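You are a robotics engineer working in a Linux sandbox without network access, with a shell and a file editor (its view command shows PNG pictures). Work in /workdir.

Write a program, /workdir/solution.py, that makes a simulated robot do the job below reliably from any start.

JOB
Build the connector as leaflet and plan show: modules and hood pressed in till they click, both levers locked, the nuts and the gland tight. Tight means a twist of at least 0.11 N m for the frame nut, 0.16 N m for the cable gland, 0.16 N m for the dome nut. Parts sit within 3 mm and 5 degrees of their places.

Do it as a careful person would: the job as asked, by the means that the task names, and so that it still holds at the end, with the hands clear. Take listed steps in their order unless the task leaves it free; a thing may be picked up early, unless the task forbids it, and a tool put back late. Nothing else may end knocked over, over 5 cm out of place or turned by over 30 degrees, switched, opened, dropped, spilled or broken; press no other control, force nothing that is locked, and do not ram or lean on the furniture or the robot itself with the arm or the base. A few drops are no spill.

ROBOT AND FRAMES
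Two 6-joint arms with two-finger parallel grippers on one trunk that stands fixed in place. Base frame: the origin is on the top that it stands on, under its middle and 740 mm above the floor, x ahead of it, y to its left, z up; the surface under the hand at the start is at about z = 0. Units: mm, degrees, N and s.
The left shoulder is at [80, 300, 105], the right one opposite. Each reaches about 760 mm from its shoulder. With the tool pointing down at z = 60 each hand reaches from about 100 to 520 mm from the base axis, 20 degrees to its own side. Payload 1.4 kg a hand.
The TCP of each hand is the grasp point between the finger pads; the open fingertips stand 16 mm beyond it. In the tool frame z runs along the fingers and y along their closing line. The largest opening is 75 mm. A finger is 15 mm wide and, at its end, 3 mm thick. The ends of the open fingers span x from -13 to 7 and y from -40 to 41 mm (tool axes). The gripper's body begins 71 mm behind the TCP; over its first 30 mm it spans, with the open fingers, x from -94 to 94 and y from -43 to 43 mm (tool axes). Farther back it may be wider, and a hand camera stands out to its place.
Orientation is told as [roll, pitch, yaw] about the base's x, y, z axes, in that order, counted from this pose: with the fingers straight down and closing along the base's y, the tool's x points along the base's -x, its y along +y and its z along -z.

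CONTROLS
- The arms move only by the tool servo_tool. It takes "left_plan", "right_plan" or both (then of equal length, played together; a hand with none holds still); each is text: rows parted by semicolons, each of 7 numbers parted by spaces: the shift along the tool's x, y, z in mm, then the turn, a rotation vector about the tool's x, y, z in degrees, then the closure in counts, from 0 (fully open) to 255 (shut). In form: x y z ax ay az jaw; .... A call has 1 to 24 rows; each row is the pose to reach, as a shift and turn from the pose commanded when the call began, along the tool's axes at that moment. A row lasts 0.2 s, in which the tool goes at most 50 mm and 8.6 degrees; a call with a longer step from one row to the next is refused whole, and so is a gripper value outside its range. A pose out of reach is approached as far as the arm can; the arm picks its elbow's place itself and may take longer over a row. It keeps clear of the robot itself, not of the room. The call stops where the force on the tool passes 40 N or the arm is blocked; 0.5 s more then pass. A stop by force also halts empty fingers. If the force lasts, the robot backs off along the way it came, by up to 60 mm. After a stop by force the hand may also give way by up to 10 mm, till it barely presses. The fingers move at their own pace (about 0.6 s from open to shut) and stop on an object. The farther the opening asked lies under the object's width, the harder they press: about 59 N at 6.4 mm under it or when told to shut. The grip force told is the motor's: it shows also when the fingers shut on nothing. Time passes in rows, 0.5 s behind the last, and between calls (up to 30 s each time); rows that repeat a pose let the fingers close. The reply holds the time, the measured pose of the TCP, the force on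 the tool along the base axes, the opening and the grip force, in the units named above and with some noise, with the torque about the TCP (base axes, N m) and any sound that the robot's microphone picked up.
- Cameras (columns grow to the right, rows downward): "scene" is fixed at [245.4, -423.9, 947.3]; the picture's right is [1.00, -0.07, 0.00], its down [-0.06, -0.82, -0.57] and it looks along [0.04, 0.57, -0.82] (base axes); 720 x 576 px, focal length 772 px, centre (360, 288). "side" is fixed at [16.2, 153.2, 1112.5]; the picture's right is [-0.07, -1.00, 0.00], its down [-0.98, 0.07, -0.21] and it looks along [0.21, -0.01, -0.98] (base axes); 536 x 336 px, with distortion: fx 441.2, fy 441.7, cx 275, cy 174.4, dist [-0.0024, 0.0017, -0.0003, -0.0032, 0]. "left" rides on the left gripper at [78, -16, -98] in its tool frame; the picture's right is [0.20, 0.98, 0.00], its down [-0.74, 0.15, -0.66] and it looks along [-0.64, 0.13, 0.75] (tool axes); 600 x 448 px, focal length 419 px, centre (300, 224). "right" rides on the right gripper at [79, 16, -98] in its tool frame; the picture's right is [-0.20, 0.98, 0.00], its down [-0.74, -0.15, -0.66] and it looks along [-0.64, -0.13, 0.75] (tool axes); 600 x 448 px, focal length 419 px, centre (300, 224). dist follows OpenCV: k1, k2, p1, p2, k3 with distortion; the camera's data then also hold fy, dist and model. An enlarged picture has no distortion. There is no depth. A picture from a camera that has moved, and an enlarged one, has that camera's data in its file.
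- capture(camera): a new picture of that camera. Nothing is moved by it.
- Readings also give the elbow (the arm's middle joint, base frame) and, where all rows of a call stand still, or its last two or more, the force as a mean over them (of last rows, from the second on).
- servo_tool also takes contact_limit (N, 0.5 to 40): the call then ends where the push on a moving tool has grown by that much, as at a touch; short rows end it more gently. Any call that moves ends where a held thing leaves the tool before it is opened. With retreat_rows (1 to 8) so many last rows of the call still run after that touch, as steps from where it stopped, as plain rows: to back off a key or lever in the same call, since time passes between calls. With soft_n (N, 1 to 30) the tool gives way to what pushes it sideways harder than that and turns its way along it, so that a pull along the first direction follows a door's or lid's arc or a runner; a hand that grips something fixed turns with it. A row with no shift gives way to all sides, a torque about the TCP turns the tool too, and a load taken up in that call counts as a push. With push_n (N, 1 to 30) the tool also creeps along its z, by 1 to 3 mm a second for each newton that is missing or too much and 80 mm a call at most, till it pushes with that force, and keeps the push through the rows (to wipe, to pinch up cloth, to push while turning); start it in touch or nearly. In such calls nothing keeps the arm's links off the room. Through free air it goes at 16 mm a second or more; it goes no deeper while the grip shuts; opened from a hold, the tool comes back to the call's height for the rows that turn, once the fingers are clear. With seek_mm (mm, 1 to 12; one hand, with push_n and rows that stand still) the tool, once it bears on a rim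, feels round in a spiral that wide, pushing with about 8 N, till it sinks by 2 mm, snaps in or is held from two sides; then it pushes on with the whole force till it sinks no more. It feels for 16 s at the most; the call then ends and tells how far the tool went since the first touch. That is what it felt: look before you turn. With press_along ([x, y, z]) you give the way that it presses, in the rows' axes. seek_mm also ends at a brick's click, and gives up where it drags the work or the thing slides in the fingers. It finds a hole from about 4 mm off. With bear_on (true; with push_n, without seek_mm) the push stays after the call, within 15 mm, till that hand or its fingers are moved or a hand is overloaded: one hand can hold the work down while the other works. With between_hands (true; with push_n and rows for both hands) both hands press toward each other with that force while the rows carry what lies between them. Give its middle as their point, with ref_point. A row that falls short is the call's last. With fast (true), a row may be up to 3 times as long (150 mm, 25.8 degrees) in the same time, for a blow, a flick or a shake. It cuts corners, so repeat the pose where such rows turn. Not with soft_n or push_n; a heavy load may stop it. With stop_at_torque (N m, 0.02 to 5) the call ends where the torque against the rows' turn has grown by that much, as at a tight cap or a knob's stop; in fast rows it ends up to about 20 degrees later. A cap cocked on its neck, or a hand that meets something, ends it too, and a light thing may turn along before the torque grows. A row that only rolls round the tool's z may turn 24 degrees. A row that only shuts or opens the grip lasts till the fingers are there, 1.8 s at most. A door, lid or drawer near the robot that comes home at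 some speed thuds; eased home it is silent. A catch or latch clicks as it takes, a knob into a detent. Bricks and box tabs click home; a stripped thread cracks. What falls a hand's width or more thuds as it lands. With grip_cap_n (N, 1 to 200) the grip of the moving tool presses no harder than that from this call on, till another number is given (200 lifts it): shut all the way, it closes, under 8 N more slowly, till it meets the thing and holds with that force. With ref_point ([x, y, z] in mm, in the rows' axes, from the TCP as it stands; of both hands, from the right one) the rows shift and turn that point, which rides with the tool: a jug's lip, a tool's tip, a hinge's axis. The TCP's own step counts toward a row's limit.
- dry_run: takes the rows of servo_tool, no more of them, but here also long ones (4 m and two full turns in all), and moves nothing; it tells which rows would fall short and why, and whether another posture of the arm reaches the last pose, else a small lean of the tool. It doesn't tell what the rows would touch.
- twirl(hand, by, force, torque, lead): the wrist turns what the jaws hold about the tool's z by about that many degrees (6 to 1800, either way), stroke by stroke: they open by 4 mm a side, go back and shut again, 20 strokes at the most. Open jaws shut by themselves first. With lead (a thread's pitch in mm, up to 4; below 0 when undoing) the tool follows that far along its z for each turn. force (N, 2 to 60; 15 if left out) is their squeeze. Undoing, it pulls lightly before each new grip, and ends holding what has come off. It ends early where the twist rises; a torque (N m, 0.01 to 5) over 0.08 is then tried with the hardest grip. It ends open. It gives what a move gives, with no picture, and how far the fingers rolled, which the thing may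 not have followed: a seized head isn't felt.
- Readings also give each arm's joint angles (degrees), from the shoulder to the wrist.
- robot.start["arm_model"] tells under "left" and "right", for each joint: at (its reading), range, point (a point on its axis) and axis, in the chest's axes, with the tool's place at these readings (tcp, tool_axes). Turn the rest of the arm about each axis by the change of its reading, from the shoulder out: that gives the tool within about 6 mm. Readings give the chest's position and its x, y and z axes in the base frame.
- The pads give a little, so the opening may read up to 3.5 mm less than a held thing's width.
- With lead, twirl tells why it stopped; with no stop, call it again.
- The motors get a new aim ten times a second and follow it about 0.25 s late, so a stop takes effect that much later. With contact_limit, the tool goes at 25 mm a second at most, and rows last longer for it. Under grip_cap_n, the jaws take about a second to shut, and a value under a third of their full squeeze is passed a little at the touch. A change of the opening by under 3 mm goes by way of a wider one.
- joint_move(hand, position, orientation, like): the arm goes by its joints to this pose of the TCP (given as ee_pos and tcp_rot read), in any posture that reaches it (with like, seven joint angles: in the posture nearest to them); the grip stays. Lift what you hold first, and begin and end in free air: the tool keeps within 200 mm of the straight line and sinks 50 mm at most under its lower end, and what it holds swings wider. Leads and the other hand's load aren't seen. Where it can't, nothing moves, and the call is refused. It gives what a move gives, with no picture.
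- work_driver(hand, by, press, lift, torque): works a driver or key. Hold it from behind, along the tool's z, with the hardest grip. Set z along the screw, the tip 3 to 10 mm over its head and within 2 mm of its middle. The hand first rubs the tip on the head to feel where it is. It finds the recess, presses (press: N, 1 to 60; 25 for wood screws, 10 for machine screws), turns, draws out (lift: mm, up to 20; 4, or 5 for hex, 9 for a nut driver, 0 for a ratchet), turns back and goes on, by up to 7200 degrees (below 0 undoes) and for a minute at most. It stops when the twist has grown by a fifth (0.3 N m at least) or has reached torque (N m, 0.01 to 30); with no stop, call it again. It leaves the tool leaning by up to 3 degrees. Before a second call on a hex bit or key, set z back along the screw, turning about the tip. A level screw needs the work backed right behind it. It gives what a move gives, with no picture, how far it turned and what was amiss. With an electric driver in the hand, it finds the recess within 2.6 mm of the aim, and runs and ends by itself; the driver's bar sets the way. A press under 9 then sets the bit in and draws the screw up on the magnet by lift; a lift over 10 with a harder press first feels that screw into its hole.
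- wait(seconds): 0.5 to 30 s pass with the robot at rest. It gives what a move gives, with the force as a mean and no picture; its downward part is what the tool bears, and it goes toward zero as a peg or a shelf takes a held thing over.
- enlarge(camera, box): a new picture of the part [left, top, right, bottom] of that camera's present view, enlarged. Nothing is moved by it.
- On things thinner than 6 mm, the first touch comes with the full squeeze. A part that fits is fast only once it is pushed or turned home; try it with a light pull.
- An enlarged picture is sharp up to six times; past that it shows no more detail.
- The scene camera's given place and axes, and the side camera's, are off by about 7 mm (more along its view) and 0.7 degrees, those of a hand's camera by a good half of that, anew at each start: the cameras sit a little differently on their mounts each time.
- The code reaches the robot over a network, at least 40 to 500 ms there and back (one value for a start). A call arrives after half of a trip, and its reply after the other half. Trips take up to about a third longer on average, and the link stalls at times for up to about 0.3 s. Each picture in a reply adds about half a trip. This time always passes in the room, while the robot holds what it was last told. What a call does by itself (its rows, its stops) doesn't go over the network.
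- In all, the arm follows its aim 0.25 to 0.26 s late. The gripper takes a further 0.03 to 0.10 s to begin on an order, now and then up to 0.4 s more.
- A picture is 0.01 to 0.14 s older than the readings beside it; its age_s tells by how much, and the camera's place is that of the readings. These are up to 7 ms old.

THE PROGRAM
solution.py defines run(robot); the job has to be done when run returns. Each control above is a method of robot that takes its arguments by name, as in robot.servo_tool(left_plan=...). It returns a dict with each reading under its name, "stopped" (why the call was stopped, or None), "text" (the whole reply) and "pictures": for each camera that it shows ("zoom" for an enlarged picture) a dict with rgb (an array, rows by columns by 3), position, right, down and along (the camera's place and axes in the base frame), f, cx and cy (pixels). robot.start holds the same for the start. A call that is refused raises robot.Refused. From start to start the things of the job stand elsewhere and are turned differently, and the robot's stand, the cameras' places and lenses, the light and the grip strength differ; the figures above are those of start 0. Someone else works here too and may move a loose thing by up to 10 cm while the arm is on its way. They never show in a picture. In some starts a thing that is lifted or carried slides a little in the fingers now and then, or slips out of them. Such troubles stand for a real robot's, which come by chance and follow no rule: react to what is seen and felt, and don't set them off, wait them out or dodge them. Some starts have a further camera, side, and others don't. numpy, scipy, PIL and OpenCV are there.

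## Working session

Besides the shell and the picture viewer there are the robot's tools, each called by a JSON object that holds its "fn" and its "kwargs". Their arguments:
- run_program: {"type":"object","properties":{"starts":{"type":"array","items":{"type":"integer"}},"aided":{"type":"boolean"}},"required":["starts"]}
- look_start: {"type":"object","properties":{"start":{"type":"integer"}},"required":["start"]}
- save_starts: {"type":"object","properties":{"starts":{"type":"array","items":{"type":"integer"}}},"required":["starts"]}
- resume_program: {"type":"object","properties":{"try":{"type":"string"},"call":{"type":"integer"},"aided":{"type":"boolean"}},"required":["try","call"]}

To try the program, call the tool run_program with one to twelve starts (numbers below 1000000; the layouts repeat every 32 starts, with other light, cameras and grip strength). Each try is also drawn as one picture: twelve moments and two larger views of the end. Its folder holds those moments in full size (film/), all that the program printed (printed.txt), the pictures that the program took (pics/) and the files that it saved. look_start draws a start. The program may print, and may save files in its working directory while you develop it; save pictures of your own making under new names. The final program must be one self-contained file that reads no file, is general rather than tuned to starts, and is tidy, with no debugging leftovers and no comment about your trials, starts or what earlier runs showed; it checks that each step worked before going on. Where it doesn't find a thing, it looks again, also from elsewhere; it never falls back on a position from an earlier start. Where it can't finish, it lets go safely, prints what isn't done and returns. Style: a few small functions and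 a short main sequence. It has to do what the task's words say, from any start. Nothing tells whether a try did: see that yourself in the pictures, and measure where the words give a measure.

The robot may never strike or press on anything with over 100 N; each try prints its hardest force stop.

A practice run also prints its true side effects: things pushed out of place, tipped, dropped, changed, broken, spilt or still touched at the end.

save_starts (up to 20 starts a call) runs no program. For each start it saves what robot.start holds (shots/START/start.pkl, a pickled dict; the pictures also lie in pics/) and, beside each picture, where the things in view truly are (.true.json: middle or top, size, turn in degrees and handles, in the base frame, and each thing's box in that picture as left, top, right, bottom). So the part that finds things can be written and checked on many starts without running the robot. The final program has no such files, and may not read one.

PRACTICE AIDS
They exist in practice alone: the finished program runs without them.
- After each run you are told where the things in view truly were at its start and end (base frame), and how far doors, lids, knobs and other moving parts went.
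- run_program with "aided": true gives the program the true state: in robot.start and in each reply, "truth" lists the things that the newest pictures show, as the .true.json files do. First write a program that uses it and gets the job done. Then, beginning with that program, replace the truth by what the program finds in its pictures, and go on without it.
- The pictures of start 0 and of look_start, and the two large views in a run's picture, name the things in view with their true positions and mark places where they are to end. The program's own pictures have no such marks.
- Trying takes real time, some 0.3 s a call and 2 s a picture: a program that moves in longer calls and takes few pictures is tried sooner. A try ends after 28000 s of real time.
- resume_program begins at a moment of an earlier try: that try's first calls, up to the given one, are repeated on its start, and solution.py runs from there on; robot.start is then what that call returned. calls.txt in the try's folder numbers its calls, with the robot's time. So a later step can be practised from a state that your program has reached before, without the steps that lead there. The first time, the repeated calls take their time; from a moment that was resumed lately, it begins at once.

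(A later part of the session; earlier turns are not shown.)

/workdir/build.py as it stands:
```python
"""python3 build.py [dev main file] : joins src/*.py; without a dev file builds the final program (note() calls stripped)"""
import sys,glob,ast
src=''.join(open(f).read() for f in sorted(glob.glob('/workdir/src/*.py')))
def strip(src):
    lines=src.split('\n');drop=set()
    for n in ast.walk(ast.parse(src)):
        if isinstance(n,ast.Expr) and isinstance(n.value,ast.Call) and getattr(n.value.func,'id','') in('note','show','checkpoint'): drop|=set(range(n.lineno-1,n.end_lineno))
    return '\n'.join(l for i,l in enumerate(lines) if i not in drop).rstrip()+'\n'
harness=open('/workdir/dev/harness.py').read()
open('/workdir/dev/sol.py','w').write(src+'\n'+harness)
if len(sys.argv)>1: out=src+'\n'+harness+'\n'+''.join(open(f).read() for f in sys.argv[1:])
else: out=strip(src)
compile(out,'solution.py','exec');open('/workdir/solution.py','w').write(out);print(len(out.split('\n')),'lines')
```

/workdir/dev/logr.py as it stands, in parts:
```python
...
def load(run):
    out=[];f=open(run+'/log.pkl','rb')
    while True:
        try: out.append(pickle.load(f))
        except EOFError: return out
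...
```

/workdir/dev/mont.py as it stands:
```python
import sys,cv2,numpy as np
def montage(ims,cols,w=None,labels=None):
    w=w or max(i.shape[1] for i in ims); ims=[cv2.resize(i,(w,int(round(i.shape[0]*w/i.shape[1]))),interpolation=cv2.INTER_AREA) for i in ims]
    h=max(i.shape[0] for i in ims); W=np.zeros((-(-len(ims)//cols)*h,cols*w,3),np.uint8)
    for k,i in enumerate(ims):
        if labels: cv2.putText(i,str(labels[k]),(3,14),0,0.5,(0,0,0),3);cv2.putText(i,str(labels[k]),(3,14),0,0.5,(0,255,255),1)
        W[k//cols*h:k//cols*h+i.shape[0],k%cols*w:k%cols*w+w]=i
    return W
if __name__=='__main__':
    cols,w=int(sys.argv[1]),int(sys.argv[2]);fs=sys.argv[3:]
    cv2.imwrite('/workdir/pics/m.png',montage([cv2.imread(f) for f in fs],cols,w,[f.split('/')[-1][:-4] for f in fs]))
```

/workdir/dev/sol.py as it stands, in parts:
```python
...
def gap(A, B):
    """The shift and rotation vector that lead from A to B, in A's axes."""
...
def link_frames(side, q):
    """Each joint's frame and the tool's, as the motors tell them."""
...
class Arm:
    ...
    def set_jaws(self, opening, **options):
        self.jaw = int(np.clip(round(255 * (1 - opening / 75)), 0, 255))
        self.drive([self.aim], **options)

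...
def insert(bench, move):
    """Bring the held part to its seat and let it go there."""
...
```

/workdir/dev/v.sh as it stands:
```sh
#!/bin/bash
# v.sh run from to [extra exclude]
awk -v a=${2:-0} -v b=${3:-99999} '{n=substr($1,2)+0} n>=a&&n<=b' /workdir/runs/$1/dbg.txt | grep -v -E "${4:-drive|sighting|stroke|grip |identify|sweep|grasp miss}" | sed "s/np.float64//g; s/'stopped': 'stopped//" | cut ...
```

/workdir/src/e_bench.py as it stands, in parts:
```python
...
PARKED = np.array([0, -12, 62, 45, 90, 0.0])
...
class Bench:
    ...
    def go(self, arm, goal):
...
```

```bash
cd /workdir; cat dev/t_board.py; grep -h "board" runs/0[34]*/dbg.txt | cut -c1-120 | tail -70; ls runs | tr '\n' ' '
```

```text
import sys;sys.path.insert(0,'/workdir/dev')
from zs import *
ims=[]
for s in STARTS:
    b,V=scene2(s);print(s,[a.table for a in b.arms],[(t['name'],gap(true_base(s),pose(*t['centre'][:2],rz=t['yaw']+90)@pose(-t['size'][1]/2))[[0,1,5]]) for t in TRUTH[s] if t['name'] in('leaflet','module plan')])
    vs=[v for v in V if v.name=='cal']
    B=[find_board(b,n,sh,b.base.pose@pose(*at),vs) for n,sh,at in(('leaflet',LEAFLET,(200,175)),('plan',PLAN,(210,-250)))]
    ims+=[draw(v,[(x.shape,x.pose) for x in B if x]) for v in V if v.name=='board']
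cv2.imwrite('pics/m.png',montage(ims,5,360))
#59 board leaflet 114.50 0.41 [7.33 5.07] [198.5 217.5 0.06 0.02 0.02 -4.65]
#63 board leaflet 138.50 0.41 [7.33 5.07] [198.5 217.5 0.06 0.02 0.02 -4.65]
#65 board leaflet 159.50 0.41 [7.33 5.07] [198.5 217.5 0.06 0.02 0.02 -4.65]
#67 board leaflet 193.50 0.41 [7.33 5.07] [198.5 217.5 0.06 0.02 0.02 -4.65]
#59 board leaflet 97.60 0.87 [1.89 1.50] [208.8 223.6 0.33 0.19 0.00 -4.60]
#59 board plan 231.80 0.88 [1.93 1.72] [242.4 -215.9 4.66 -0.46 -0.12 7.90]
#59 board leaflet 101.80 0.85 [2.25 3.24] [205.8 214.3 0.17 0.06 -0.00 -4.56]
#59 board plan 209.10 0.86 [2.04 1.80] [242.7 -215.2 1.72 -0.18 0.06 7.79]
#60 board leaflet 82.80 0.80 [2.26 2.74] [213.4 220.4 0.12 -0.20 -0.05 -6.50]
#60 board plan 167.30 0.85 [3.09 1.93] [246.8 -217.1 0.42 -0.16 0.04 8.08]
#59 board leaflet 139.40 0.75 [2.25 3.33] [205.9 218.0 1.02 0.58 -0.10 -3.57]
#59 board plan 139.00 0.84 [3.20 2.28] [245.3 -216.3 3.29 -0.24 -0.00 7.30]
#59 board leaflet 106.10 0.86 [2.07 1.64] [208.3 221.9 -0.78 0.13 0.13 -4.85]
#59 board plan 198.30 0.86 [2.07 1.84] [242.8 -215.5 2.55 -0.35 -0.03 8.12]
#59 board leaflet 77.10 0.92 [3.07 1.44] [217.1 158.2 -1.77 -0.39 0.10 0.44]
#59 board plan 138.30 0.86 [2.50 1.70] [247.8 -234.7 -0.42 -0.08 0.16 2.87]
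#59 board leaflet 120.20 0.88 [2.11 2.28] [230.2 171.0 3.13 -0.02 0.11 4.75]
#59 board plan 148.70 0.84 [1.93 3.41] [207.1 -269.6 -0.84 0.03 0.06 -2.29]
#42 board leaflet 51.00 0 [8.00 8.00] [210.0 71.0 0.00 0.00 0.00 -0.00]
#44 board leaflet 68.40 0.69 [2.07 2.72] [224.2 114.0 -0.47 0.35 0.41 -1.78]
#44 board plan 129.80 0.89 [1.57 2.01] [212.5 -252.4 3.20 -0.14 0.04 4.06]
#62 board leaflet 205.50 0.91 [1.90 1.47] [211.3 147.3 1.31 -0.30 0.12 3.71]
#62 board plan 144.40 0.85 [2.58 2.24] [238.5 -277.1 1.38 0.27 0.14 -0.80]
#68 board leaflet 131.30 0.87 [2.68 2.10] [233.4 65.9 3.70 -0.00 0.13 6.09]
#68 board plan 286.70 0.81 [2.70 2.44] [254.8 -219.0 1.02 -0.36 0.65 -5.58]
#64 board leaflet 158.80 0.91 [1.91 1.69] [224.6 125.3 2.71 -0.28 0.14 -0.01]
#64 board plan 161.70 0.86 [2.31 1.74] [213.7 -233.9 1.01 0.31 -0.15 -3.33]
#66 board leaflet 163.20 0.79 [2.31 5.53] [234.8 43.5 1.34 0.01 -0.09 4.46]
#68 board leaflet 172.40 0.79 [1.74 4.08] [231.3 41.7 3.36 0.32 -0.05 5.37]
#70 board leaflet 182.80 0.77 [1.61 1.83] [238.6 63.7 0.01 0.10 0.27 5.83]
#70 board plan 304.60 0.72 [2.10 2.45] [256.2 -217.5 2.58 0.06 -0.14 -5.39]
#64 board leaflet 161.20 0.92 [1.87 1.64] [226.0 125.9 1.95 -0.41 0.14 0.44]
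#64 board plan 196.60 0.87 [1.88 1.57] [217.4 -233.0 0.79 -0.13 0.06 -3.95]
#59 board leaflet 86.30 0.86 [1.90 2.08] [215.8 213.7 0.81 -0.17 0.11 -2.71]
#59 board plan 134.70 0.82 [1.92 2.04] [256.7 -159.3 1.07 -0.18 -0.05 5.43]
#62 board leaflet 135.40 0 [8.00 8.00] [200.0 136.0 0.00 0.00 0.00 -8.00]
#65 board leaflet 154.80 0.79 [1.22 1.25] [182.2 134.2 1.53 0.34 0.04 -1.81]
#65 board plan 245.90 0.77 [1.56 2.70] [224.6 -299.5 -1.94 -0.05 0.54 10.2]
#59 board leaflet 105.60 0.84 [2.61 1.58] [235.9 170.9 2.68 0.04 -0.01 4.55]
#59 board plan 87.30 0.89 [2.45 2.08] [206.1 -286.4 1.00 -0.36 0.16 -2.74]
#43 board leaflet 37.10 0.41 [6.29 4.27] [230.2 46.8 -0.16 -0.01 0.02 -7.31]
#45 board leaflet 53.50 0.79 [1.93 2.20] [222.8 106.5 0.03 -0.15 0.26 -0.83]
#45 board plan 120.80 0.87 [1.63 2.06] [214.5 -254.0 2.30 -0.65 -0.09 3.87]
#58 board leaflet 139.90 0.88 [2.52 1.37] [233.1 152.2 0.02 -0.24 0.18 2.90]
#58 board plan 166.60 0.78 [1.94 1.47] [199.5 -251.5 0.15 -0.43 0.20 4.94]
#64 board leaflet 78.80 0.78 [3.06 7.91] [229.8 58.5 0.33 0.21 0.01 6.04]
#67 board leaflet 93.20 0.78 [2.57 7.52] [228.2 58.0 1.14 0.25 0.02 6.14]
#69 board leaflet 104.30 0.78 [2.47 7.50] [227.6 57.8 1.43 0.25 0.02 6.07]
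#71 board leaflet 118.40 0.89 [1.30 2.36] [214.9 180.2 0.60 -0.70 0.40 5.73]
#71 board plan 177.90 0.85 [1.93 3.41] [269.1 -199.3 -0.76 -0.14 -0.04 5.54]
#59 board leaflet 154.50 0.90 [2.02 1.48] [216.3 161.2 1.65 -0.54 -0.10 -2.92]
#59 board plan 169.90 0.88 [2.62 2.07] [249.7 -199.2 3.28 0.20 0.00 -14.6]
#62 board leaflet 116.90 0.89 [1.65 2.02] [226.2 125.6 -0.40 0.39 0.12 0.40]
#62 board plan 130.40 0.58 [2.39 3.22] [220.3 -153.2 -1.81 0.33 0.01 -3.41]
#57 board leaflet 77.20 0.56 [4.05 3.74] [236.9 50.0 2.48 -0.45 -0.09 4.79]
#61 board leaflet 83.90 0.56 [4.05 3.74] [236.9 50.0 2.48 -0.45 -0.09 4.79]
#63 board leaflet 92.70 0 [8.00 8.00] [250.0 45.0 0.00 0.00 0.00 -0.00]
#65 board leaflet 104.20 0 [8.00 8.00] [250.0 45.0 0.00 0.00 0.00 -0.00]
#58 board leaflet 132.10 0.89 [2.14 1.44] [234.7 167.6 3.72 -0.21 0.09 4.61]
#58 board plan 141.80 0.88 [2.24 2.19] [205.2 -285.6 1.10 -0.08 0.04 -1.93]
#42 board leaflet 23.70 0 [8.00 8.00] [230.0 45.0 0.00 0.00 0.00 -8.00]
#44 board leaflet 43.20 0.82 [1.26 3.17] [220.8 109.2 1.32 -0.16 0.15 -0.00]
#44 board plan 157.40 0.87 [1.41 2.98] [212.9 -253.6 1.37 -0.01 0.34 3.97]
#59 board leaflet 123.40 0.89 [1.86 1.36] [236.4 152.1 0.64 0.35 0.14 2.59]
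#59 board plan 162.10 0.66 [3.36 1.97] [194.1 -253.9 3.73 0.55 -0.08 7.52]
#60 board leaflet 135.80 0.88 [2.89 1.26] [211.7 156.4 1.43 -0.02 0.07 -1.05]
#60 board plan 190.70 0.88 [3.63 2.44] [248.8 -208.6 2.66 -0.19 0.18 -11.4]
002_start1 004_start4 005_start4 006_start4 007_start2 008_start5 009_start2 010_start0 011_start15 011_start5 011_start9 012_start5 013_start5 014_start5 015_start5 016_start5 017_start2 018_start2 019_start2 020_start2 021_start2 022_start2 023_start2 024_start2 025_start2 026_start2 027_start2 028_start2 029_start2 030_start2 031_start2 032_start2 033_start2 034_start2 035_start0 035_start11 035_start14 035_start15 035_start20 035_start22 035_start3 035_start31 035_start4 035_start6 036_start2 037_start2 038_start2 039_start2 040_start2 041_start2 042_start0 042_start12 042_start15 042_start29 042_start3 042_start5 043_start35 043_start36 043_start37 043_start40 043_start43 043_start44 043_start47 043_start52 043_start62 043_start63 044_start5 045_start69 045_start72 045_start76 045_start79 045_start84 045_start95 
```

```bash
cd /workdir; ls runs/045_start72/pics/*.png | tr '\n' ' '; python3 dev/mont.py 4 400 runs/045_start72/pics/07[68]_left.png runs/045_start72/pics/08*_left.png; cat dev/zs.py | head -40
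```

```text
runs/045_start72/pics/000_left.png runs/045_start72/pics/000_right.png runs/045_start72/pics/000_scene.png runs/045_start72/pics/000_side.png runs/045_start72/pics/003_left.png runs/045_start72/pics/005_left.png runs/045_start72/pics/008_left.png runs/045_start72/pics/012_right.png runs/045_start72/pics/015_right.png runs/045_start72/pics/017_right.png runs/045_start72/pics/022_left.png runs/045_start72/pics/023_left.png runs/045_start72/pics/026_left.png runs/045_start72/pics/028_left.png runs/045_start72/pics/031_left.png runs/045_start72/pics/034_left.png runs/045_start72/pics/036_left.png runs/045_start72/pics/039_left.png runs/045_start72/pics/041_left.png runs/045_start72/pics/044_left.png runs/045_start72/pics/046_left.png runs/045_start72/pics/050_right.png runs/045_start72/pics/053_right.png runs/045_start72/pics/055_right.png runs/045_start72/pics/058_right.png runs/045_start72/pics/060_right.png runs/045_start72/pics/063_right.png runs/045_start72/pics/065_right.png runs/045_start72/pics/068_right.png runs/045_start72/pics/070_right.png runs/045_start72/pics/076_left.png runs/045_start72/pics/078_left.png runs/045_start72/pics/080_left.png runs/045_start72/pics/083_left.png import sys;sys.path.insert(0,'/workdir/dev')
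from sol import *;from mont import montage
TRUTH=pickle.load(open('/workdir/truth_all.pkl','rb'))
STARTS=[0,3,4,6,11,14,15,20,22,31]
def zooms(s):
    for d in saved_views('035_start%d'%s):
        if d['name'].startswith('zoom'): yield d,TRUTH[s][int(d['name'][4:])]
def crop(d,t,s,b,r=32):
    v=as_view(d);c=apply(b.base.pose@inv(true_base(s)),t['centre']);u=v.pixels(c);k=r*v.f/norm(c-v.camera[:3,3])
    return cv2.getRectSubPix(v.rgb[:,:,::-1].copy(),(int(2*k),int(2*k)),tuple(u.tolist()))
if __name__=='__main__':
    ims=[];lab=[]
    for s in STARTS:
        b=offline('035_start%d'%s,'cal')
        for d,t in zooms(s):
            if eval(sys.argv[1]): ims.append(crop(d,t,s,b));lab.append('%d %s %d'%(s,t['name'][:3],t['tilt']))
    cv2.imwrite('/workdir/pics/m.png',montage(ims[:int(sys.argv[4])],int(sys.argv[2]),int(sys.argv[3]),lab))
def scene(s):
    b=offline('035_start%d'%s,'cal');D=pickle.load(open('/workdir/dev/calstudy.pkl','rb'))[s];A={a.name:a for a in b.arms}
    for a in b.arms: a.errors,a.mount=D['err'][a.name],D['mount'][a.name]
    for t in b.fixtures: t.pose=D['holder'] if t.name=='holder' else D['base']
    V=[]
    for d in saved_views('035_start%d'%s):
        v=as_view(d);v.arm=A[d['hand']];v.name=d['name'];v.n=d['n'];v.camera=v.arm.tool(v.q)@v.arm.mount;v.tool=v.arm.tool(v.q);v.free=~v.cover(finger_shape(round(d['opening'])),v.tool,3);V.append(v)
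    return b,V
def enter(b,v):
    v.arm.q=v.q;v.arm.opening=0;b.other(v.arm).q=PARKED
def scene2(s):
    b,V=scene(s);b.holder=b.fixtures[1]
    for a in b.arms:
        vs=[v for v in V if v.arm is a and v.name=='cal']
        a.table=table_shade(vs) if vs else np.array([.12,-.14])
    return b,V
def true_pose(b,s,t):
    k=KINDS[NAMES.get(t['name'],t['name'])];return k,apply(b.base.pose@inv(true_base(s)),t['centre'])
```

View /workdir/pics/m.png

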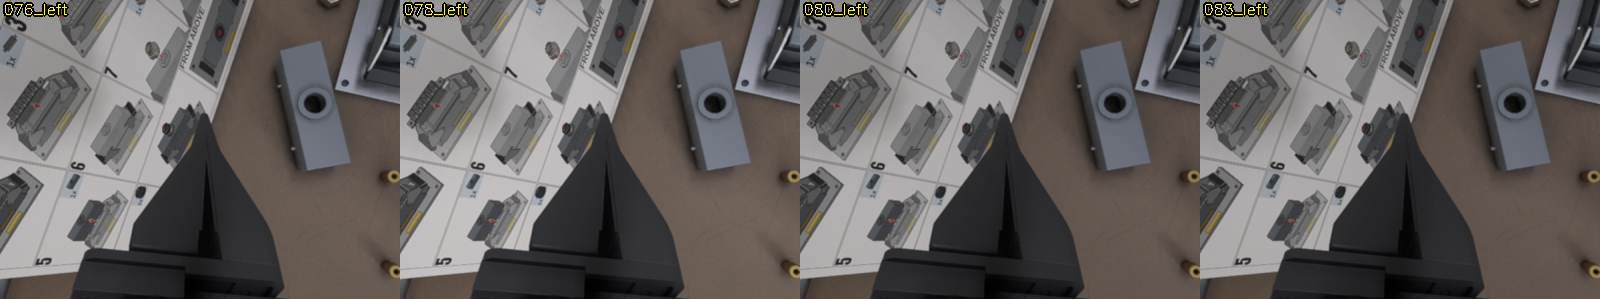

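```bash
cd /workdir; dev/v.sh 045_start95 570 99999 "drive|sighting|stroke|grip |sweep|end " | head -120; cat runs/045_start95/printed.txt
```

```text
#572 pressed [-0.22 -0.48 1.59 0.29 -0.33 -0.03] [0.10 -1.10 15.6] snap
#574 CHECKPOINT 08 clock 939.90 cpu 71.29
#574 move signal module True signal module left (30.6, 40.6) 9.41 9.00 [280.8 90.6 71.0]
#577 part signal module 0.65 [1.46 1.72 -0.06 1.39 -0.00 0.04]
#586 grasp miss [-0.47 -0.10 -0.01 -0.01 -0.08 -0.12] [-1.70 4.40 -0.10]
#587 gripped 30.20 30.60 [0.12 -0.62 -0.93 -0.02 0.02 -0.13] [-0.30 -0.60 -0.20]
#590 load signal module 0.65 [-0.98 0.31 -0.57 0.60 -0.59 -0.12] 30.20
#590 work 0.54 [0.79 0.62 0.62 -0.03 -0.40 0.16]
#592 load signal module 0.68 [-0.47 0.02 -0.44 0.18 -0.15 -0.40] 30.20
#592 work 0.55 [0.82 1.02 0.50 0.15 -0.38 0.11]
#598 lower 33.00 30.94 [0.75 0.50 30.9 0.23 -0.20 -0.21] [0.90 -1.20 1.30]
#599 lower 27.00 27.46 [-0.13 0.26 27.5 -0.07 -0.00 -0.16] [4.00 -3.30 2.10]
#600 lower 21.00 21.76 [-0.00 -0.18 21.8 -0.08 -0.01 0.04] [0.90 0.10 0.90]
#601 lower 15.00 16.03 [-0.70 -0.41 16.0 -0.08 0.19 0.05] [0.70 0.10 1.40]
#602 lower 9.00 10.61 [-1.44 0.41 10.6 0.02 0.49 0.05] [1.50 -0.80 2.30]
#605 work 0.49 [1.13 1.16 0.31 0.13 -0.30 0.15]
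#605 seated signal module 0.44 [0.18 0.24 11.2 -0.61 0.04 0.57]
#608 work 0.50 [0.61 0.08 -0.45 0.08 -0.36 0.13]
#608 seated signal module 0.42 [-0.20 0.07 10.6 -0.03 -0.31 -0.29]
#613 pressed [0.12 -2.17 1.74 0.53 0.52 -0.25] [-1.60 0.70 15.8] snap
#615 CHECKPOINT 09 clock 985.90 cpu 74.28
#615 move air module False air module left (30.6, 40.6) 0.70 0.00 [132.5 65.8 7.05]
#618 part air module 0.89 [0.03 0.41 2.96 0.25 -0.95 0.98]
#627 grasp miss [-0.39 1.16 -0.26 -0.16 0.16 0.07] [0.70 -1.00 0.40]
#628 gripped 29.80 30.60 [-0.16 0.88 -0.20 -0.06 0.16 0.07] [0.50 0.40 0.60]
#631 load air module 0.83 [1.09 0.04 0.17 -0.45 -0.24 0.01] 29.80
#636 move air module False air module right (30.6, 40.6) 45.00 45.00 [110.6 -148.2 0.00]
#640 part air module 0.92 [-2.58 -2.46 -1.40 0.55 0.17 0.40]
#652 grasp miss [-1.24 0.72 -0.44 -0.28 -0.32 -0.21] [-0.50 -3.60 -0.50]
#653 gripped 30.20 30.60 [-1.12 0.52 -0.44 -0.18 -0.33 -0.21] [-1.40 -1.50 0.70]
#657 load air module 0.89 [-0.51 0.04 0.18 0.02 0.12 -0.23] 30.10
#663 move air module True air module left (30.6, 40.6) 9.00 9.00 [281.5 73.6 71.0]
#666 TROUBLE no free way for the right arm
#666 move air module True air module left (30.6, 40.6) 9.00 9.00 [281.5 73.6 71.0]
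#666 TROUBLE no free way for the right arm
#666 move air module True air module left (30.6, 40.6) 9.00 9.00 [281.5 73.6 71.0]
#666 TROUBLE no free way for the right arm
#666 move air module True air module left (30.6, 40.6) 9.00 9.00 [281.5 73.6 71.0]
#666 TROUBLE no free way for the right arm
#666 move air module True air module left (30.6, 40.6) 9.00 9.00 [281.5 73.6 71.0]
#666 TROUBLE no free way for the right arm
#666 move air module True air module left (30.6, 40.6) 9.00 9.00 [281.5 73.6 71.0]
#666 TROUBLE no free way for the right arm
#666 move air module True air module left (30.6, 40.6) 9.00 9.00 [281.5 73.6 71.0]
#666 TROUBLE no free way for the right arm
Trouble: no free way for the right arm
Trouble: no free way for the right arm
Trouble: no free way for the right arm
Trouble: no free way for the right arm
Trouble: no free way for the right arm
Trouble: no free way for the right arm
Trouble: no free way for the right arm
Not done, as no free way for the right arm: module E, module F, hood, left lever, right lever, gland, bung, dome nut.
Trouble: no free way for the right arm
calls 667 clock 1071.5 cpu 94
```

```bash
cd /workdir; dev/v.sh 045_start95 653 670 "xxxx" | cut -c1-200 | head -30; python3 - <<'E'
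import sys;sys.path.insert(0,'dev')
from sol import *
from logr import load
L={n:(name,kw,d) for n,name,kw,d,_ in load('runs/045_start95')}
for n in range(658,668):
    name,kw,d=L[n];print(n,name,[k for k in kw],d.get('right_joint angles'),d.get('right_ee_pos'),d.get('stopped'))
print(L[664][2]['text'][:1500])
E
```

```text
#653 drive 1 {} [142.9 22.4 11.4] [-1.40 -1.50 0.70] 30.20 {}
#653 gripped 30.20 30.60 [-1.12 0.52 -0.44 -0.18 -0.33 -0.21] [-1.40 -1.50 0.70]
#654 drive 3 {} [143.8 20.0 53.2] [0.00 -0.20 -2.70] 30.20 {}
#655 drive 24 {} [97.0 -138.1 107.8] [-2.30 -0.60 1.30] 30.10 {}
#656 drive 3 {} [105.8 -153.1 81.4] [-0.70 0.60 1.10] 30.10 {}
#657 end air module 0.98 0.91 0.91
#657 load air module 0.89 [-0.51 0.04 0.18 0.02 0.12 -0.23] 30.10
#658 drive 2 {} [107.0 -154.2 64.0] [-1.10 -0.70 -0.20] 30.10 {'right hand out of reach, approached as far as the arm can': "row 2 (row 2: the arm would meet th
#659 drive 2 {} [109.9 -158.8 70.0] [-0.40 0.50 -0.80] 30.10 {'right hand out of reach, approached as far as the arm can': "row 2 (row 2: the arm would meet the
#660 drive 3 {} [109.1 -158.9 70.2] [-0.60 -1.20 1.10] 30.10 {}
#661 drive 9 {} [109.1 -161.1 70.2] [0.90 -3.30 -0.60] 30.10 {'right hand out of reach, approached as far as the arm can': "row 7 (row 7: the arm would meet the
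#662 drive 1 {} [108.8 -161.1 70.4] [0.00 -0.20 -0.90] 40.70 {}
#663 drive 7 {} [99.4 -164.5 114.3] [-0.50 1.20 -0.80] 40.70 {'right hand out of reach, approached as far as the arm can': 'row 5 (row 5: joint 4 at its end (1 
#663 move air module True air module left (30.6, 40.6) 9.00 9.00 [281.5 73.6 71.0]
#664 drive 24 {} [98.4 -162.7 118.2] [-1.10 1.60 0.00] 40.70 {'right hand out of reach, approached as far as the arm can': 'row 2 (row 2: joint 4 at its end (1 
#665 drive 9 {} [-10.2 -61.5 93.6] [1.40 -1.80 -0.20] 40.70 {'right hand out of reach, approached as far as the arm can': "row 5 (row 5: the arm would meet the 
#666 TROUBLE no free way for the right arm
#666 move air module True air module left (30.6, 40.6) 9.00 9.00 [281.5 73.6 71.0]
#666 TROUBLE no free way for the right arm
#666 move air module True air module left (30.6, 40.6) 9.00 9.00 [281.5 73.6 71.0]
#666 TROUBLE no free way for the right arm
#666 move air module True air module left (30.6, 40.6) 9.00 9.00 [281.5 73.6 71.0]
#666 TROUBLE no free way for the right arm
#666 move air module True air module left (30.6, 40.6) 9.00 9.00 [281.5 73.6 71.0]
#666 TROUBLE no free way for the right arm
#666 move air module True air module left (30.6, 40.6) 9.00 9.00 [281.5 73.6 71.0]
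#666 TROUBLE no free way for the right arm
#666 move air module True air module left (30.6, 40.6) 9.00 9.00 [281.5 73.6 71.0]
#666 TROUBLE no free way for the right arm
#667 drive 1 {} [411.0 297.9 499.9] [0.00 -0.20 -0.20] 41.00 {}
658 servo_tool ['right_plan'] [122.6, 1.0, 0.0, 140.2, 70.7, 122.5, -50.8] [107.0, -154.2, 64.0] None
659 servo_tool ['right_plan'] [122.9, 0.6, 0.0, 140.4, 73.0, 122.6, -51.2] [109.9, -158.8, 70.0] None
660 servo_tool ['right_plan'] [123.2, 0.8, 0.0, 140.2, 73.3, 122.5, -51.0] [109.1, -158.9, 70.2] None
661 servo_tool ['right_plan'] [123.6, 1.1, 0.0, 140.4, 73.8, 122.3, -51.0] [109.1, -161.1, 70.2] None
662 servo_tool ['right_plan'] [123.7, 1.0, 0.0, 140.4, 73.8, 122.3, -50.8] [108.8, -161.1, 70.4] None
663 servo_tool ['right_plan'] [127.3, -2.4, 0.0, 133.8, 87.6, 120.7, -49.2] [99.4, -164.5, 114.3] None
664 servo_tool ['right_plan'] [127.1, -4.9, 0.0, 133.2, 87.7, 120.6, -49.5] [98.4, -162.7, 118.2] None
665 servo_tool ['right_plan'] [132.0, 3.2, 0.0, 117.7, 65.0, 118.5, -46.7] [-10.2, -61.5, 93.6] None
666 joint_move ['hand', 'position', 'orientation', 'like'] [131.9, 3.2, 0.0, 117.7, 65.0, 118.4, -46.7] [-10.1, -61.5, 93.5] None
667 servo_tool ['left_plan'] [132.0, 3.2, 0.0, 117.7, 65.0, 118.4, -46.7] [-10.1, -61.5, 93.6] None
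clock: 1055.4
left_ee_pos: [411.1, 297.8, 499.7]
left_tcp_rot: [1.5, -84.8, -1.9]
left_contact_force: [-0.2, 0.3, -0.1]
left_ft_torque: [0.03, 0.02, 0.0]
left_grip_width: 41.0
left_grasp_force: 0.1
left_joint angles: [0.3, -12.1, 0.0, 62.6, 44.7, 89.9, -0.1]
left_elbow: [23.9, 299.3, 364.2]
right_ee_pos: [98.4, -162.7, 118.2]
right_tcp_rot: [14.5, 44.0, -167.3]
right_contact_force: [-1.1, 1.6, 0.0]
right_ft_torque: [0.0, 0.01, 0.05]
right_grip_width: 40.7
right_grasp_force: 0.1
right_joint angles: [127.1, -4.9, 0.0, 133.2, 87.7, 120.6, -49.5]
right_elbow: [61.1, -300.7, 368.6]
right hand out of reach, approached as far as the arm can: row 2 (row 2: joint 4 at its end (1 is at the shoulder); short by 12.0 mm and 5.0 degrees)
right joints allow a turn about the tool's z of: [70.0, 0.0]
chest position: [0.1, -0.0, 105.0]
chest axes: [[1.0, 0.0, 0.0], [0.0, 1.0, 0.0], [0.0, 0.0, 1.0]]
```

```bash
cd /workdir; dev/v.sh 045_start79 512 99999 "drive|sighting|stroke|grip |sweep|end |work|lower" | head -150; cat runs/045_start79/printed.txt
```

```text
#512 CHECKPOINT 07 clock 820.30 cpu 84.02
#512 move signal module False bung right (12.8, 22.8) 26.72 27.00 [146.7 34.9 0.00]
#515 part bung 0.75 [0.96 -1.79 0.49 -0.22 -0.62 -0.62]
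#525 grasp miss [-1.33 -0.34 -0.79 0.14 0.15 0.20] [-0.80 -0.10 -0.60]
#526 gripped 11.80 12.80 [-1.33 -0.54 -0.79 0.14 0.15 0.20] [-0.70 0.20 0.30]
#529 load bung 0.87 [-0.23 -0.16 0.97 -0.11 -0.38 0.06] 11.80
#534 move signal module False signal module right (14, 24) 53.54 54.00 [500.9 -588.5 0.00]
#537 part signal module 0.37 [-1.55 -2.86 -0.93 0.36 -0.12 0.42]
#547 grasp miss [0.51 -0.64 0.29 0.02 -0.13 -0.43] [-1.90 -0.20 -0.60]
#548 gripped 13.50 14 [0.21 -0.81 0.20 -0.00 -0.13 -0.37] [-0.50 0.50 -1.10]
#551 load signal module 0.67 [-0.17 0.44 2.50 -0.16 -0.26 0.25] 13.50
#555 move signal module False signal module right (14, 24) 27.00 27.00 [114.3 130.1 0.00]
#558 part signal module 0.79 [-0.44 -1.19 0.33 0.07 0.32 -0.67]
#566 grasp miss [-0.32 0.68 0.52 -0.06 -0.13 -0.05] [7.40 -4.20 1.20]
#567 gripped 13.60 14 [-0.27 -0.73 0.96 0.14 -0.23 -0.04] [0.90 -1.00 0.60]
#571 load signal module 0.36 [0.04 13.7 -5.00 31.8 -0.05 -0.05] 13.50
#571 TROUBLE the signal module has shifted in the fingers
#576 move signal module False signal module right (14, 24) 21.89 54.00 [500.9 -588.5 0.00]
#579 part signal module 0.39 [-0.63 -6.25 4.66 0.24 0.95 1.00]
#588 grasp miss [-1.21 0.08 -0.81 -0.16 -0.06 0.02] [-2.10 1.20 0.10]
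#589 gripped 13.90 14 [-1.23 0.01 -1.01 -0.09 0.04 -0.07] [2.10 -1.20 1.90]
#592 load signal module 0.46 [-0.12 -2.64 -0.12 -6.62 -0.64 0.23] 13.90
#597 move signal module False signal module right (14, 24) 27.00 27.00 [457.9 -504.0 0.00]
#600 part signal module 0.73 [1.14 -11.1 0.59 0.03 0.28 0.70]
#600 move signal module False signal module right (14, 24) 26.97 27.00 [457.9 -504.0 0.00]
#603 part signal module 0.82 [-0.65 0.18 0.12 0.08 0.04 -0.04]
#611 grasp miss [1.29 0.15 1.28 0.04 0.29 0.15] [0.30 0.30 -0.10]
#612 gripped 13.50 14 [0.72 0.07 1.24 0.20 0.09 0.06] [1.20 -1.30 -0.70]
#615 load signal module 0.51 [-0.13 0.73 0.43 0.34 0.28 0.21] 13.50
#621 move signal module True signal module right (30.6, 40.6) 9.00 9.00 [356.1 -234.9 71.0]
#624 part signal module 1.14 [0.42 -0.05 0.73 -0.24 -0.08 -0.11]
#632 grasp miss [0.18 1.26 1.13 -0.25 0.13 -0.08] [2.60 -1.30 0.20]
#633 gripped 29.90 30.60 [0.10 1.05 1.22 -0.15 0.13 -0.08] [1.50 -0.40 -0.30]
#637 load signal module 0.86 [0.14 0.21 0.31 0.40 -0.14 -0.04] 29.90
#640 load signal module 0.77 [-0.20 0.08 -0.25 0.07 0.20 -0.08] 29.90
#652 seated signal module 0.67 [-0.02 -0.25 11.8 -0.27 0.09 0.40]
#656 seated signal module 0.58 [-0.06 -0.04 11.6 0.17 0.26 0.18]
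#661 pressed [0.67 -0.77 0.92 0.53 -0.02 0.07] [0.00 -0.30 17.1] snap
#663 CHECKPOINT 08 clock 996.50 cpu 98.08
#663 move signal module False signal module right (30.6, 40.6) 7.91 9.00 [115.4 -21.7 7.05]
#666 part signal module 0.75 [-1.47 -2.18 -0.41 -0.02 0.57 0.05]
#676 grasp miss [0.42 -0.06 -6.57 0.05 0.08 -0.10] [-0.60 -0.20 0.50]
#676 gripped 41.00 30.60 [0.42 -0.06 -6.57 0.05 0.08 -0.10] [-0.60 -0.20 0.50]
#678 TROUBLE the signal module was missed
#681 identify ['signal module'] [241.7 -234.5 8.59] -> 0.77 signal module 0.02 [258.9 -228.6 7.57]
#681 move signal module False signal module right (35.8, 45.8) 9.04 9.00 [249.4 56.7 7.05]
#686 part signal module 0.98 [-0.81 -1.58 0.18 -0.17 0.63 -1.28]
#694 grasp miss [0.18 -0.13 -0.58 0.33 -0.27 0.27] [-0.10 0.60 -0.30]
#695 gripped 35.00 35.80 [0.17 0.09 -0.58 0.31 -0.26 0.17] [-1.00 0.80 0.10]
#698 load signal module 0.80 [1.77 -2.58 0.34 -0.01 0.11 -1.93] 35.00
#702 move signal module False signal module right (30.6, 40.6) 45.00 45.00 [116.3 -166.8 0.00]
#705 part signal module 0.29 [0.70 1.32 1.34 -0.50 0.02 -0.65]
#705 TROUBLE the signal module is not where it was
#708 identify ['signal module'] [231.5 56.7 7.05] -> 0.73 signal module 0.02 [248.9 55.2 13.7]
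#708 move signal module False signal module right (30.6, 40.6) 44.02 45.00 [116.3 -166.8 0.00]
#711 part signal module 1.02 [1.03 0.28 0.69 -0.38 0.79 0.09]
#721 grasp miss [-0.96 -0.60 -2.75 -0.14 -0.05 -0.19] [-5.00 2.60 9.60]
#722 gripped 30.30 30.60 [-0.88 -0.10 -2.67 0.15 -0.05 0.10] [-3.60 -2.20 8.80]
#726 load signal module 0.56 [-0.49 -0.04 -1.53 0.14 0.91 -0.03] 30.00
#732 move signal module True signal module right (30.6, 40.6) 0.00 0.00 [344.0 -222.9 71.0]
#738 part signal module 1.09 [5.12 4.56 3.15 0.27 0.47 -5.08]
#747 grasp miss [0.35 0.51 -0.39 0.20 0.01 -0.12] [0.70 -0.20 -0.30]
#748 gripped 30.10 30.60 [0.77 0.57 -0.38 0.41 -0.08 -0.21] [1.30 -0.30 0.70]
#751 load signal module 0.74 [-0.12 0.17 0.07 0.46 0.44 -0.23] 30.10
#755 load signal module 0.71 [0.06 0.04 0.05 0.05 -0.22 -0.02] 30.10
#766 seek 17.36 [-0.19 -3.31 17.4 -4.01 -0.53 1.31] [0.70 -0.50 -0.10]
#768 load signal module 0.72 [-0.06 -0.09 -0.06 -0.17 0.20 0.07] 30.00
#771 load signal module 0.70 [0.04 -0.04 0.04 -0.06 -0.14 -0.11] 30.00
#782 seated signal module 0.61 [-0.13 0.17 12.5 0.18 -0.51 0.04]
#785 seated signal module 0.65 [0.03 0.00 11.6 -0.00 -0.09 0.25]
#790 pressed [-3.81 0.40 1.43 -0.25 -1.23 -0.15] [1.20 0.30 19.5] snap
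#792 CHECKPOINT 09 clock 1164.10 cpu 114.02
#792 move air module False air module right (30.6, 40.6) 36.02 36.00 [114.3 130.1 0.00]
#795 part air module 0.92 [-3.72 -1.13 1.72 -0.22 1.10 -0.27]
#803 grasp miss [-0.09 -0.66 -0.32 -0.01 -0.19 0.02] [6.50 -0.90 1.90]
#804 gripped 30.00 30.60 [-0.17 0.19 -0.38 -0.21 -0.09 0.03] [-1.70 0.30 -0.10]
#807 load air module 0.98 [1.59 -0.18 1.00 -0.27 -1.13 0.09] 30.00
#811 move air module True air module right (30.6, 40.6) 9.00 9.00 [331.9 -211.0 71.0]
#814 part air module 0.30 [5.77 0.33 39.5 -179.9 -1.61 0.14]
#814 TROUBLE the air module is not where it was
#817 identify ['air module'] [114.3 130.1 17.9] -> 0.82 air module 1.00 [114.3 136.2 -0.62]
#817 move air module True air module right (30.6, 40.6) 27.18 27.00 [331.9 -211.0 71.0]
#820 part air module 0.41 [-0.51 0.73 37.6 -179.8 -2.65 -0.32]
#820 TROUBLE the air module cannot be got at
#823 identify ['air module'] [113.6 135.7 19.1] -> 0.78 air module 1.00 [114.3 136.3 0.20]
#823 move air module False air module right (30.6, 40.6) 45.42 45.00 [114.3 130.1 0.00]
#826 part air module 0.28 [-0.88 1.00 0.95 -0.04 -0.21 1.53]
#826 TROUBLE the air module is not where it was
#829 identify ['air module'] [114.4 136.1 18.1] -> 0.80 air module 1.00 [114.2 136.4 -0.34]
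#829 move air module True air module right (30.6, 40.6) 9.44 9.00 [331.9 -211.0 71.0]
#832 part air module 0.56 [5.89 -1.06 0.96 -0.04 0.28 0.44]
#839 grasp miss [0.13 0.33 -0.36 -0.01 0.07 0.19] [-0.70 -1.40 -0.70]
#840 gripped 30.20 30.60 [-0.17 0.33 -0.32 -0.03 -0.03 0.09] [-0.10 1.10 -0.40]
#843 load air module 0.60 [-1.01 0.42 -0.15 0.15 2.28 -0.42] 30.20
#846 load air module 0.65 [-1.90 -0.05 2.14 0.15 1.06 -0.03] 30.20
#856 seated air module 0.40 [-0.02 -0.17 13.1 0.17 0.03 1.05]
#859 seated air module 0.40 [-0.01 -0.20 12.7 0.36 0.03 0.78]
#863 pressed [-1.31 -1.21 -11.5 -0.27 -1.08 0.10] [-0.40 -1.40 27.6] 
#868 seated air module 0.39 [-0.07 -0.07 13.3 -0.04 -0.03 0.95]
#872 pressed [-0.15 -1.04 -9.84 -0.27 -0.21 -0.31] [-0.80 -1.70 30.2] 
#877 seated air module 0.38 [-0.03 0.13 13.7 0.07 -0.02 0.47]
#882 pressed [-0.28 -2.81 -9.56 0.32 0.06 -0.30] [0.30 -0.30 34.6] 
#884 TROUBLE the air module does not click in
#888 seated air module 0.21 [-0.13 -0.71 6.88 0.88 -0.11 -0.70]
#888 TROUBLE the air module is not in its place
#943 identify ['air module'] [470.0 -189.0 21.5] -> 0.12 air module -1.00 [467.2 -194.2 35.7]
#948 identify ['air module'] [432.7 -164.7 21.5] -> 0.30 air module 0.69 [414.6 -172.9 5.37]
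#971 identify ['air module'] [359.4 -155.7 21.5] -> 0.10 air module -0.00 [326.4 -201.4 102.8]
#1009 identify ['air module'] [132.7 -490.0 21.5] -> 0.70 air module -0.00 [132.8 -497.9 15.3]
#1012 identify ['air module'] [130.7 -515.7 15.3] -> 0.04 air module -0.00 [108.2 -496.7 7.24]
#1015 identify ['air module'] [148.0 -497.6 21.5] -> 0.47 air module -1.00 [127.7 -514.9 36.4]
#1018 identify ['air module'] [127.6 -514.8 18.5] -> 0.05 air module -0.00 [121.0 -497.9 15.4]
#1027 identify ['air module'] [367.5 -168.6 21.5] -> 0.16 air module -0.00 [328.1 -202.9 110.2]
#1062 identify ['air module'] [358.2 -147.6 21.5] -> 0.10 air module -0.01 [318.1 -196.7 111.4]
#1083 identify ['air module'] [318.5 -113.6 21.5] -> 0.15 air module 0.00 [317.3 -123.9 7.02]
#1122 TROUBLE the air module was not found
#1180 identify ['air module'] [466.9 -188.5 21.5] -> 0.12 air module -1.00 [464.1 -195.3 35.6]
#1198 identify ['air module'] [333.1 -135.9 21.5] -> 0.12 air module 0.01 [333.6 -155.4 15.2]
#1213 identify ['air module'] [313.7 -280.6 21.5] -> 0.28 air module -0.04 [293.6 -258.4 6.96]
#1245 identify ['air module'] [283.7 -236.0 21.5] -> 0.12 air module 0.00 [306.1 -234.0 15.0]
#1248 identify ['air module'] [148.9 -505.4 21.5] -> 0.52 air module -1.00 [145.5 -526.0 35.9]
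#1251 identify ['air module'] [145.4 -526.0 18.0] -> 0.04 air module -0.00 [160.8 -535.7 15.3]
#1258 identify ['air module'] [371.2 -741.0 21.5] -> 0.36 air module -1.00 [370.7 -754.2 35.8]
#1259 identify ['air module'] [349.5 -714.7 21.5] -> 0.47 air module -0.01 [335.9 -718.6 6.77]
#1262 identify ['air module'] [348.5 -731.3 6.67] -> 0.05 air module -0.00 [345.5 -703.0 15.2]
#1265 identify ['air module'] [370.7 -754.2 17.9] -> 0.08 air module 0.00 [385.4 -755.6 5.99]
#1304 identify ['air module'] [361.8 -147.1 21.5] -> 0.10 air module -0.01 [321.8 -189.6 102.0]
#1315 identify ['air module'] [336.9 -127.1 21.5] -> 0.11 air module 0.00 [310.1 -135.9 7.06]
#1362 TROUBLE the air module was not found
Trouble: the signal module has shifted in the fingers
Trouble: the signal module was missed
Trouble: the signal module is not where it was
Trouble: the air module is not where it was
Trouble: the air module cannot be got at
Trouble: the air module is not where it was
Trouble: the air module does not click in
Trouble: the air module is not in its place
Trouble: the air module was not found
Trouble: the air module was not found
Not done, as the air module was not found: module B, module A, hood, left lever, right lever, gland, bung, dome nut.
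calls 1364 clock 2122.6 cpu 209
```

```bash
cd /workdir; R=runs/045_start79; ls $R/s08[0-9]*.jpg | tr '\n' ' '; python3 dev/mont.py 4 400 $R/s0807_load.jpg $R/s0814_part.jpg $R/s0820_part.jpg $R/s0826_part.jpg $R/s0832_part.jpg $R/s0843_load.jpg $R/s0846_load.jpg $R/s0846_work.jpg $R/s0856_seated.jpg $R/s0859_seated.jpg $R/s0877_seated.jpg $R/s0888_seated.jpg; dev/v.sh 045_start79 840 890 "drive|sweep" 
```

```text
runs/045_start79/s0807_load.jpg runs/045_start79/s0814_part.jpg runs/045_start79/s0817_identify.jpg runs/045_start79/s0820_part.jpg runs/045_start79/s0823_identify.jpg runs/045_start79/s0826_part.jpg runs/045_start79/s0829_identify.jpg runs/045_start79/s0832_part.jpg runs/045_start79/s0843_load.jpg runs/045_start79/s0843_work.jpg runs/045_start79/s0846_load.jpg runs/045_start79/s0846_work.jpg runs/045_start79/s0856_seated.jpg runs/045_start79/s0856_work.jpg runs/045_start79/s0859_seated.jpg runs/045_start79/s0859_work.jpg runs/045_start79/s0868_seated.jpg runs/045_start79/s0868_work.jpg runs/045_start79/s0877_seated.jpg runs/045_start79/s0877_work.jpg runs/045_start79/s0888_seated.jpg runs/045_start79/s0888_work.jpg runs/045_start79/s0890_sweep.jpg runs/045_start79/s0893_sweep.jpg runs/045_start79/s0895_sweep.jpg runs/045_start79/s0897_sweep.jpg runs/045_start79/s0899_sweep.jpg #840 gripped 30.20 30.60 [-0.17 0.33 -0.32 -0.03 -0.03 0.09] [-0.10 1.10 -0.40]
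#843 end air module 0.71 0.86 0.67
#843 load air module 0.60 [-1.01 0.42 -0.15 0.15 2.28 -0.42] 30.20
#843 work 0.59 [-0.23 0.28 1.27 0.25 0.04 -0.06]
#846 end air module 0.70 0.83 0.75
#846 load air module 0.65 [-1.90 -0.05 2.14 0.15 1.06 -0.03] 30.20
#846 work 0.65 [-0.28 0.42 0.98 0.19 0.12 -0.00]
#849 lower 33.00 32.34 [-0.57 -0.93 32.3 -0.07 0.18 -0.06] [1.00 0.40 1.10]
#850 lower 27.00 26.84 [0.28 -0.10 26.8 -0.07 -0.31 -0.07] [1.60 0.20 2.20]
#851 lower 21.00 20.46 [-0.64 -0.07 20.5 0.32 -0.12 0.03] [-0.50 -0.10 -1.00]
#852 lower 15.00 15.46 [0.64 0.29 15.5 0.12 -0.02 -0.02] [-4.40 -0.60 -0.20]
#853 lower 9.00 12.97 [0.04 0.83 13.0 0.32 -0.22 0.12] [1.20 0.20 3.80]
#856 work 0.50 [0.03 0.78 1.33 0.49 -0.09 -0.02]
#856 seated air module 0.40 [-0.02 -0.17 13.1 0.17 0.03 1.05]
#859 work 0.51 [-0.14 -0.38 0.80 0.40 -0.03 -0.06]
#859 seated air module 0.40 [-0.01 -0.20 12.7 0.36 0.03 0.78]
#863 pressed [-1.31 -1.21 -11.5 -0.27 -1.08 0.10] [-0.40 -1.40 27.6] 
#868 work 0.51 [0.21 0.54 0.82 0.42 0.06 0.14]
#868 seated air module 0.39 [-0.07 -0.07 13.3 -0.04 -0.03 0.95]
#872 pressed [-0.15 -1.04 -9.84 -0.27 -0.21 -0.31] [-0.80 -1.70 30.2] 
#877 work 0.50 [-0.22 0.02 0.65 0.45 0.07 -0.06]
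#877 seated air module 0.38 [-0.03 0.13 13.7 0.07 -0.02 0.47]
#882 pressed [-0.28 -2.81 -9.56 0.32 0.06 -0.30] [0.30 -0.30 34.6] 
#884 TROUBLE the air module does not click in
#888 work 0.52 [0.50 -0.18 0.47 0.27 0.06 0.22]
#888 seated air module 0.21 [-0.13 -0.71 6.88 0.88 -0.11 -0.70]
#888 TROUBLE the air module is not in its place
```

View /workdir/pics/m.png

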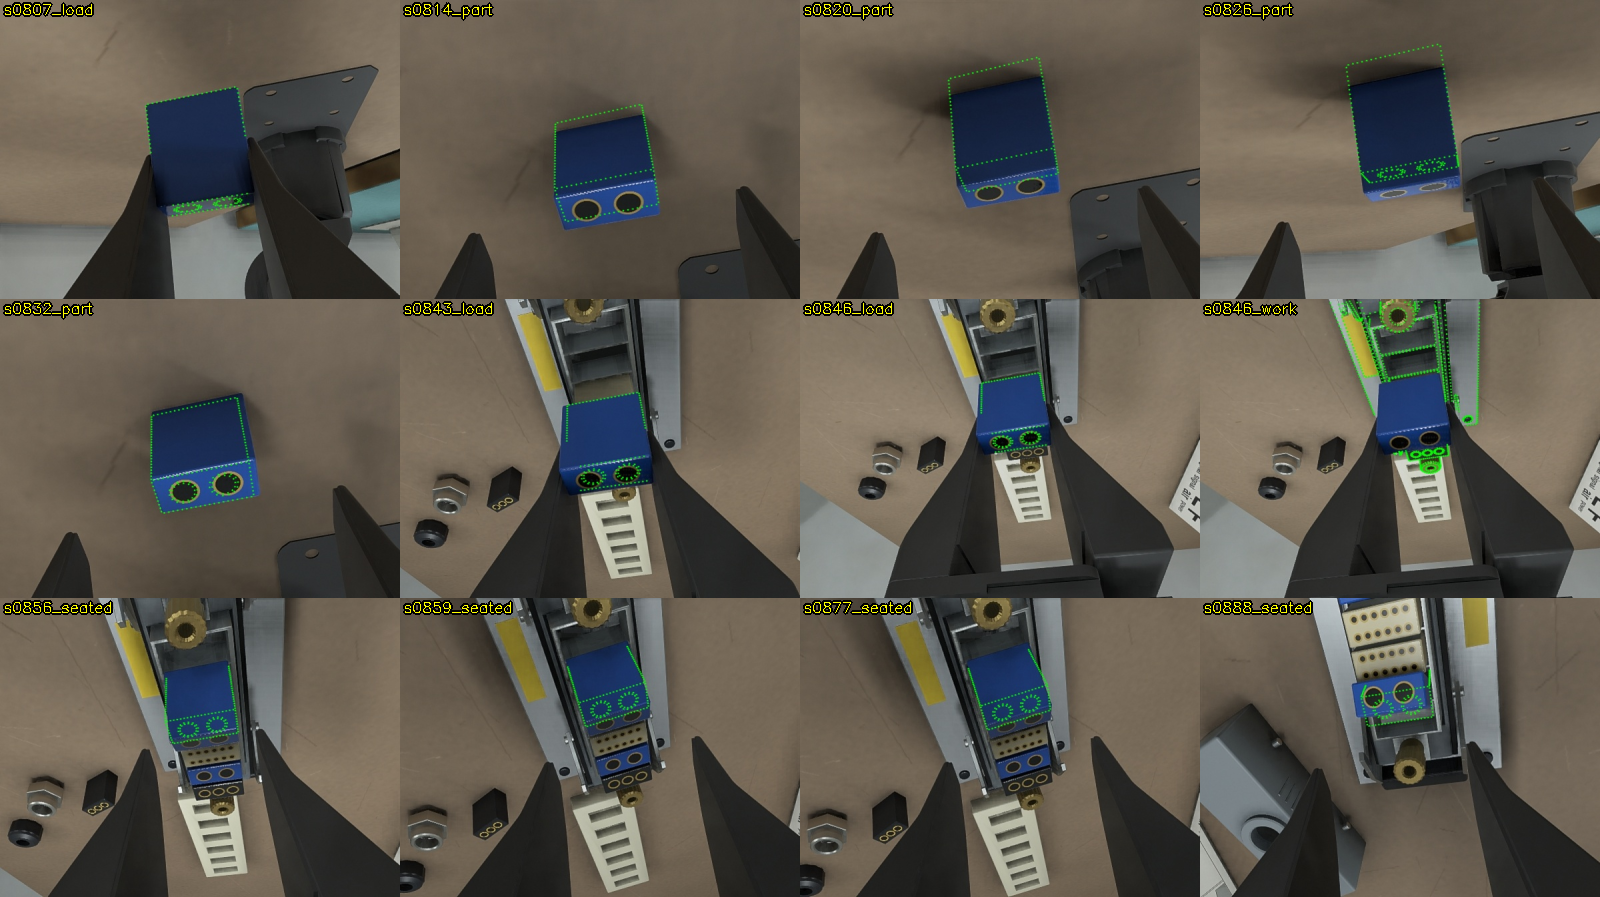

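```bash
cd /workdir; rm -rf src_045; cp -r src src_045; cat > dev/m_x.py <<'E'
def run(robot):
    import random
    rng=np.random.default_rng(1)
    bench=Bench(robot);out=[]
    for arm in bench.arms: bench.go(arm,PARKED)
    arm=bench.arms[1]
    bench.go(arm,np.array([60,5,100,60,90,0.]))
    arm.set_jaws(40)
    def ask(path):
        o=link_frames(arm.side,arm.aim)[-1]
        rows=';'.join(' '.join(f'{v:.3f}' for v in gap(o,link_frames(arm.side,q)[-1]))+f' {arm.jaw}' for q in path)
        try: r=robot.dry_run(**{arm.name+'_plan':rows})
        except robot.Refused as e: return 'REFUSED '+str(e)
        return r['text']
    for tgt in ([123.6,1.1,146,73.8,122.3,-51],[60,5,160,60,90,0],[60,0,150,85,90,0],[130,20,120,60,90,0]):
        t=time.time();print(tgt,ask(np.linspace(arm.aim,tgt,25)[1:]),time.time()-t)
        print('one row:',ask([np.array(tgt,float)]))
E
python3 build.py dev/m_x.py
```

```text
1949 lines
```

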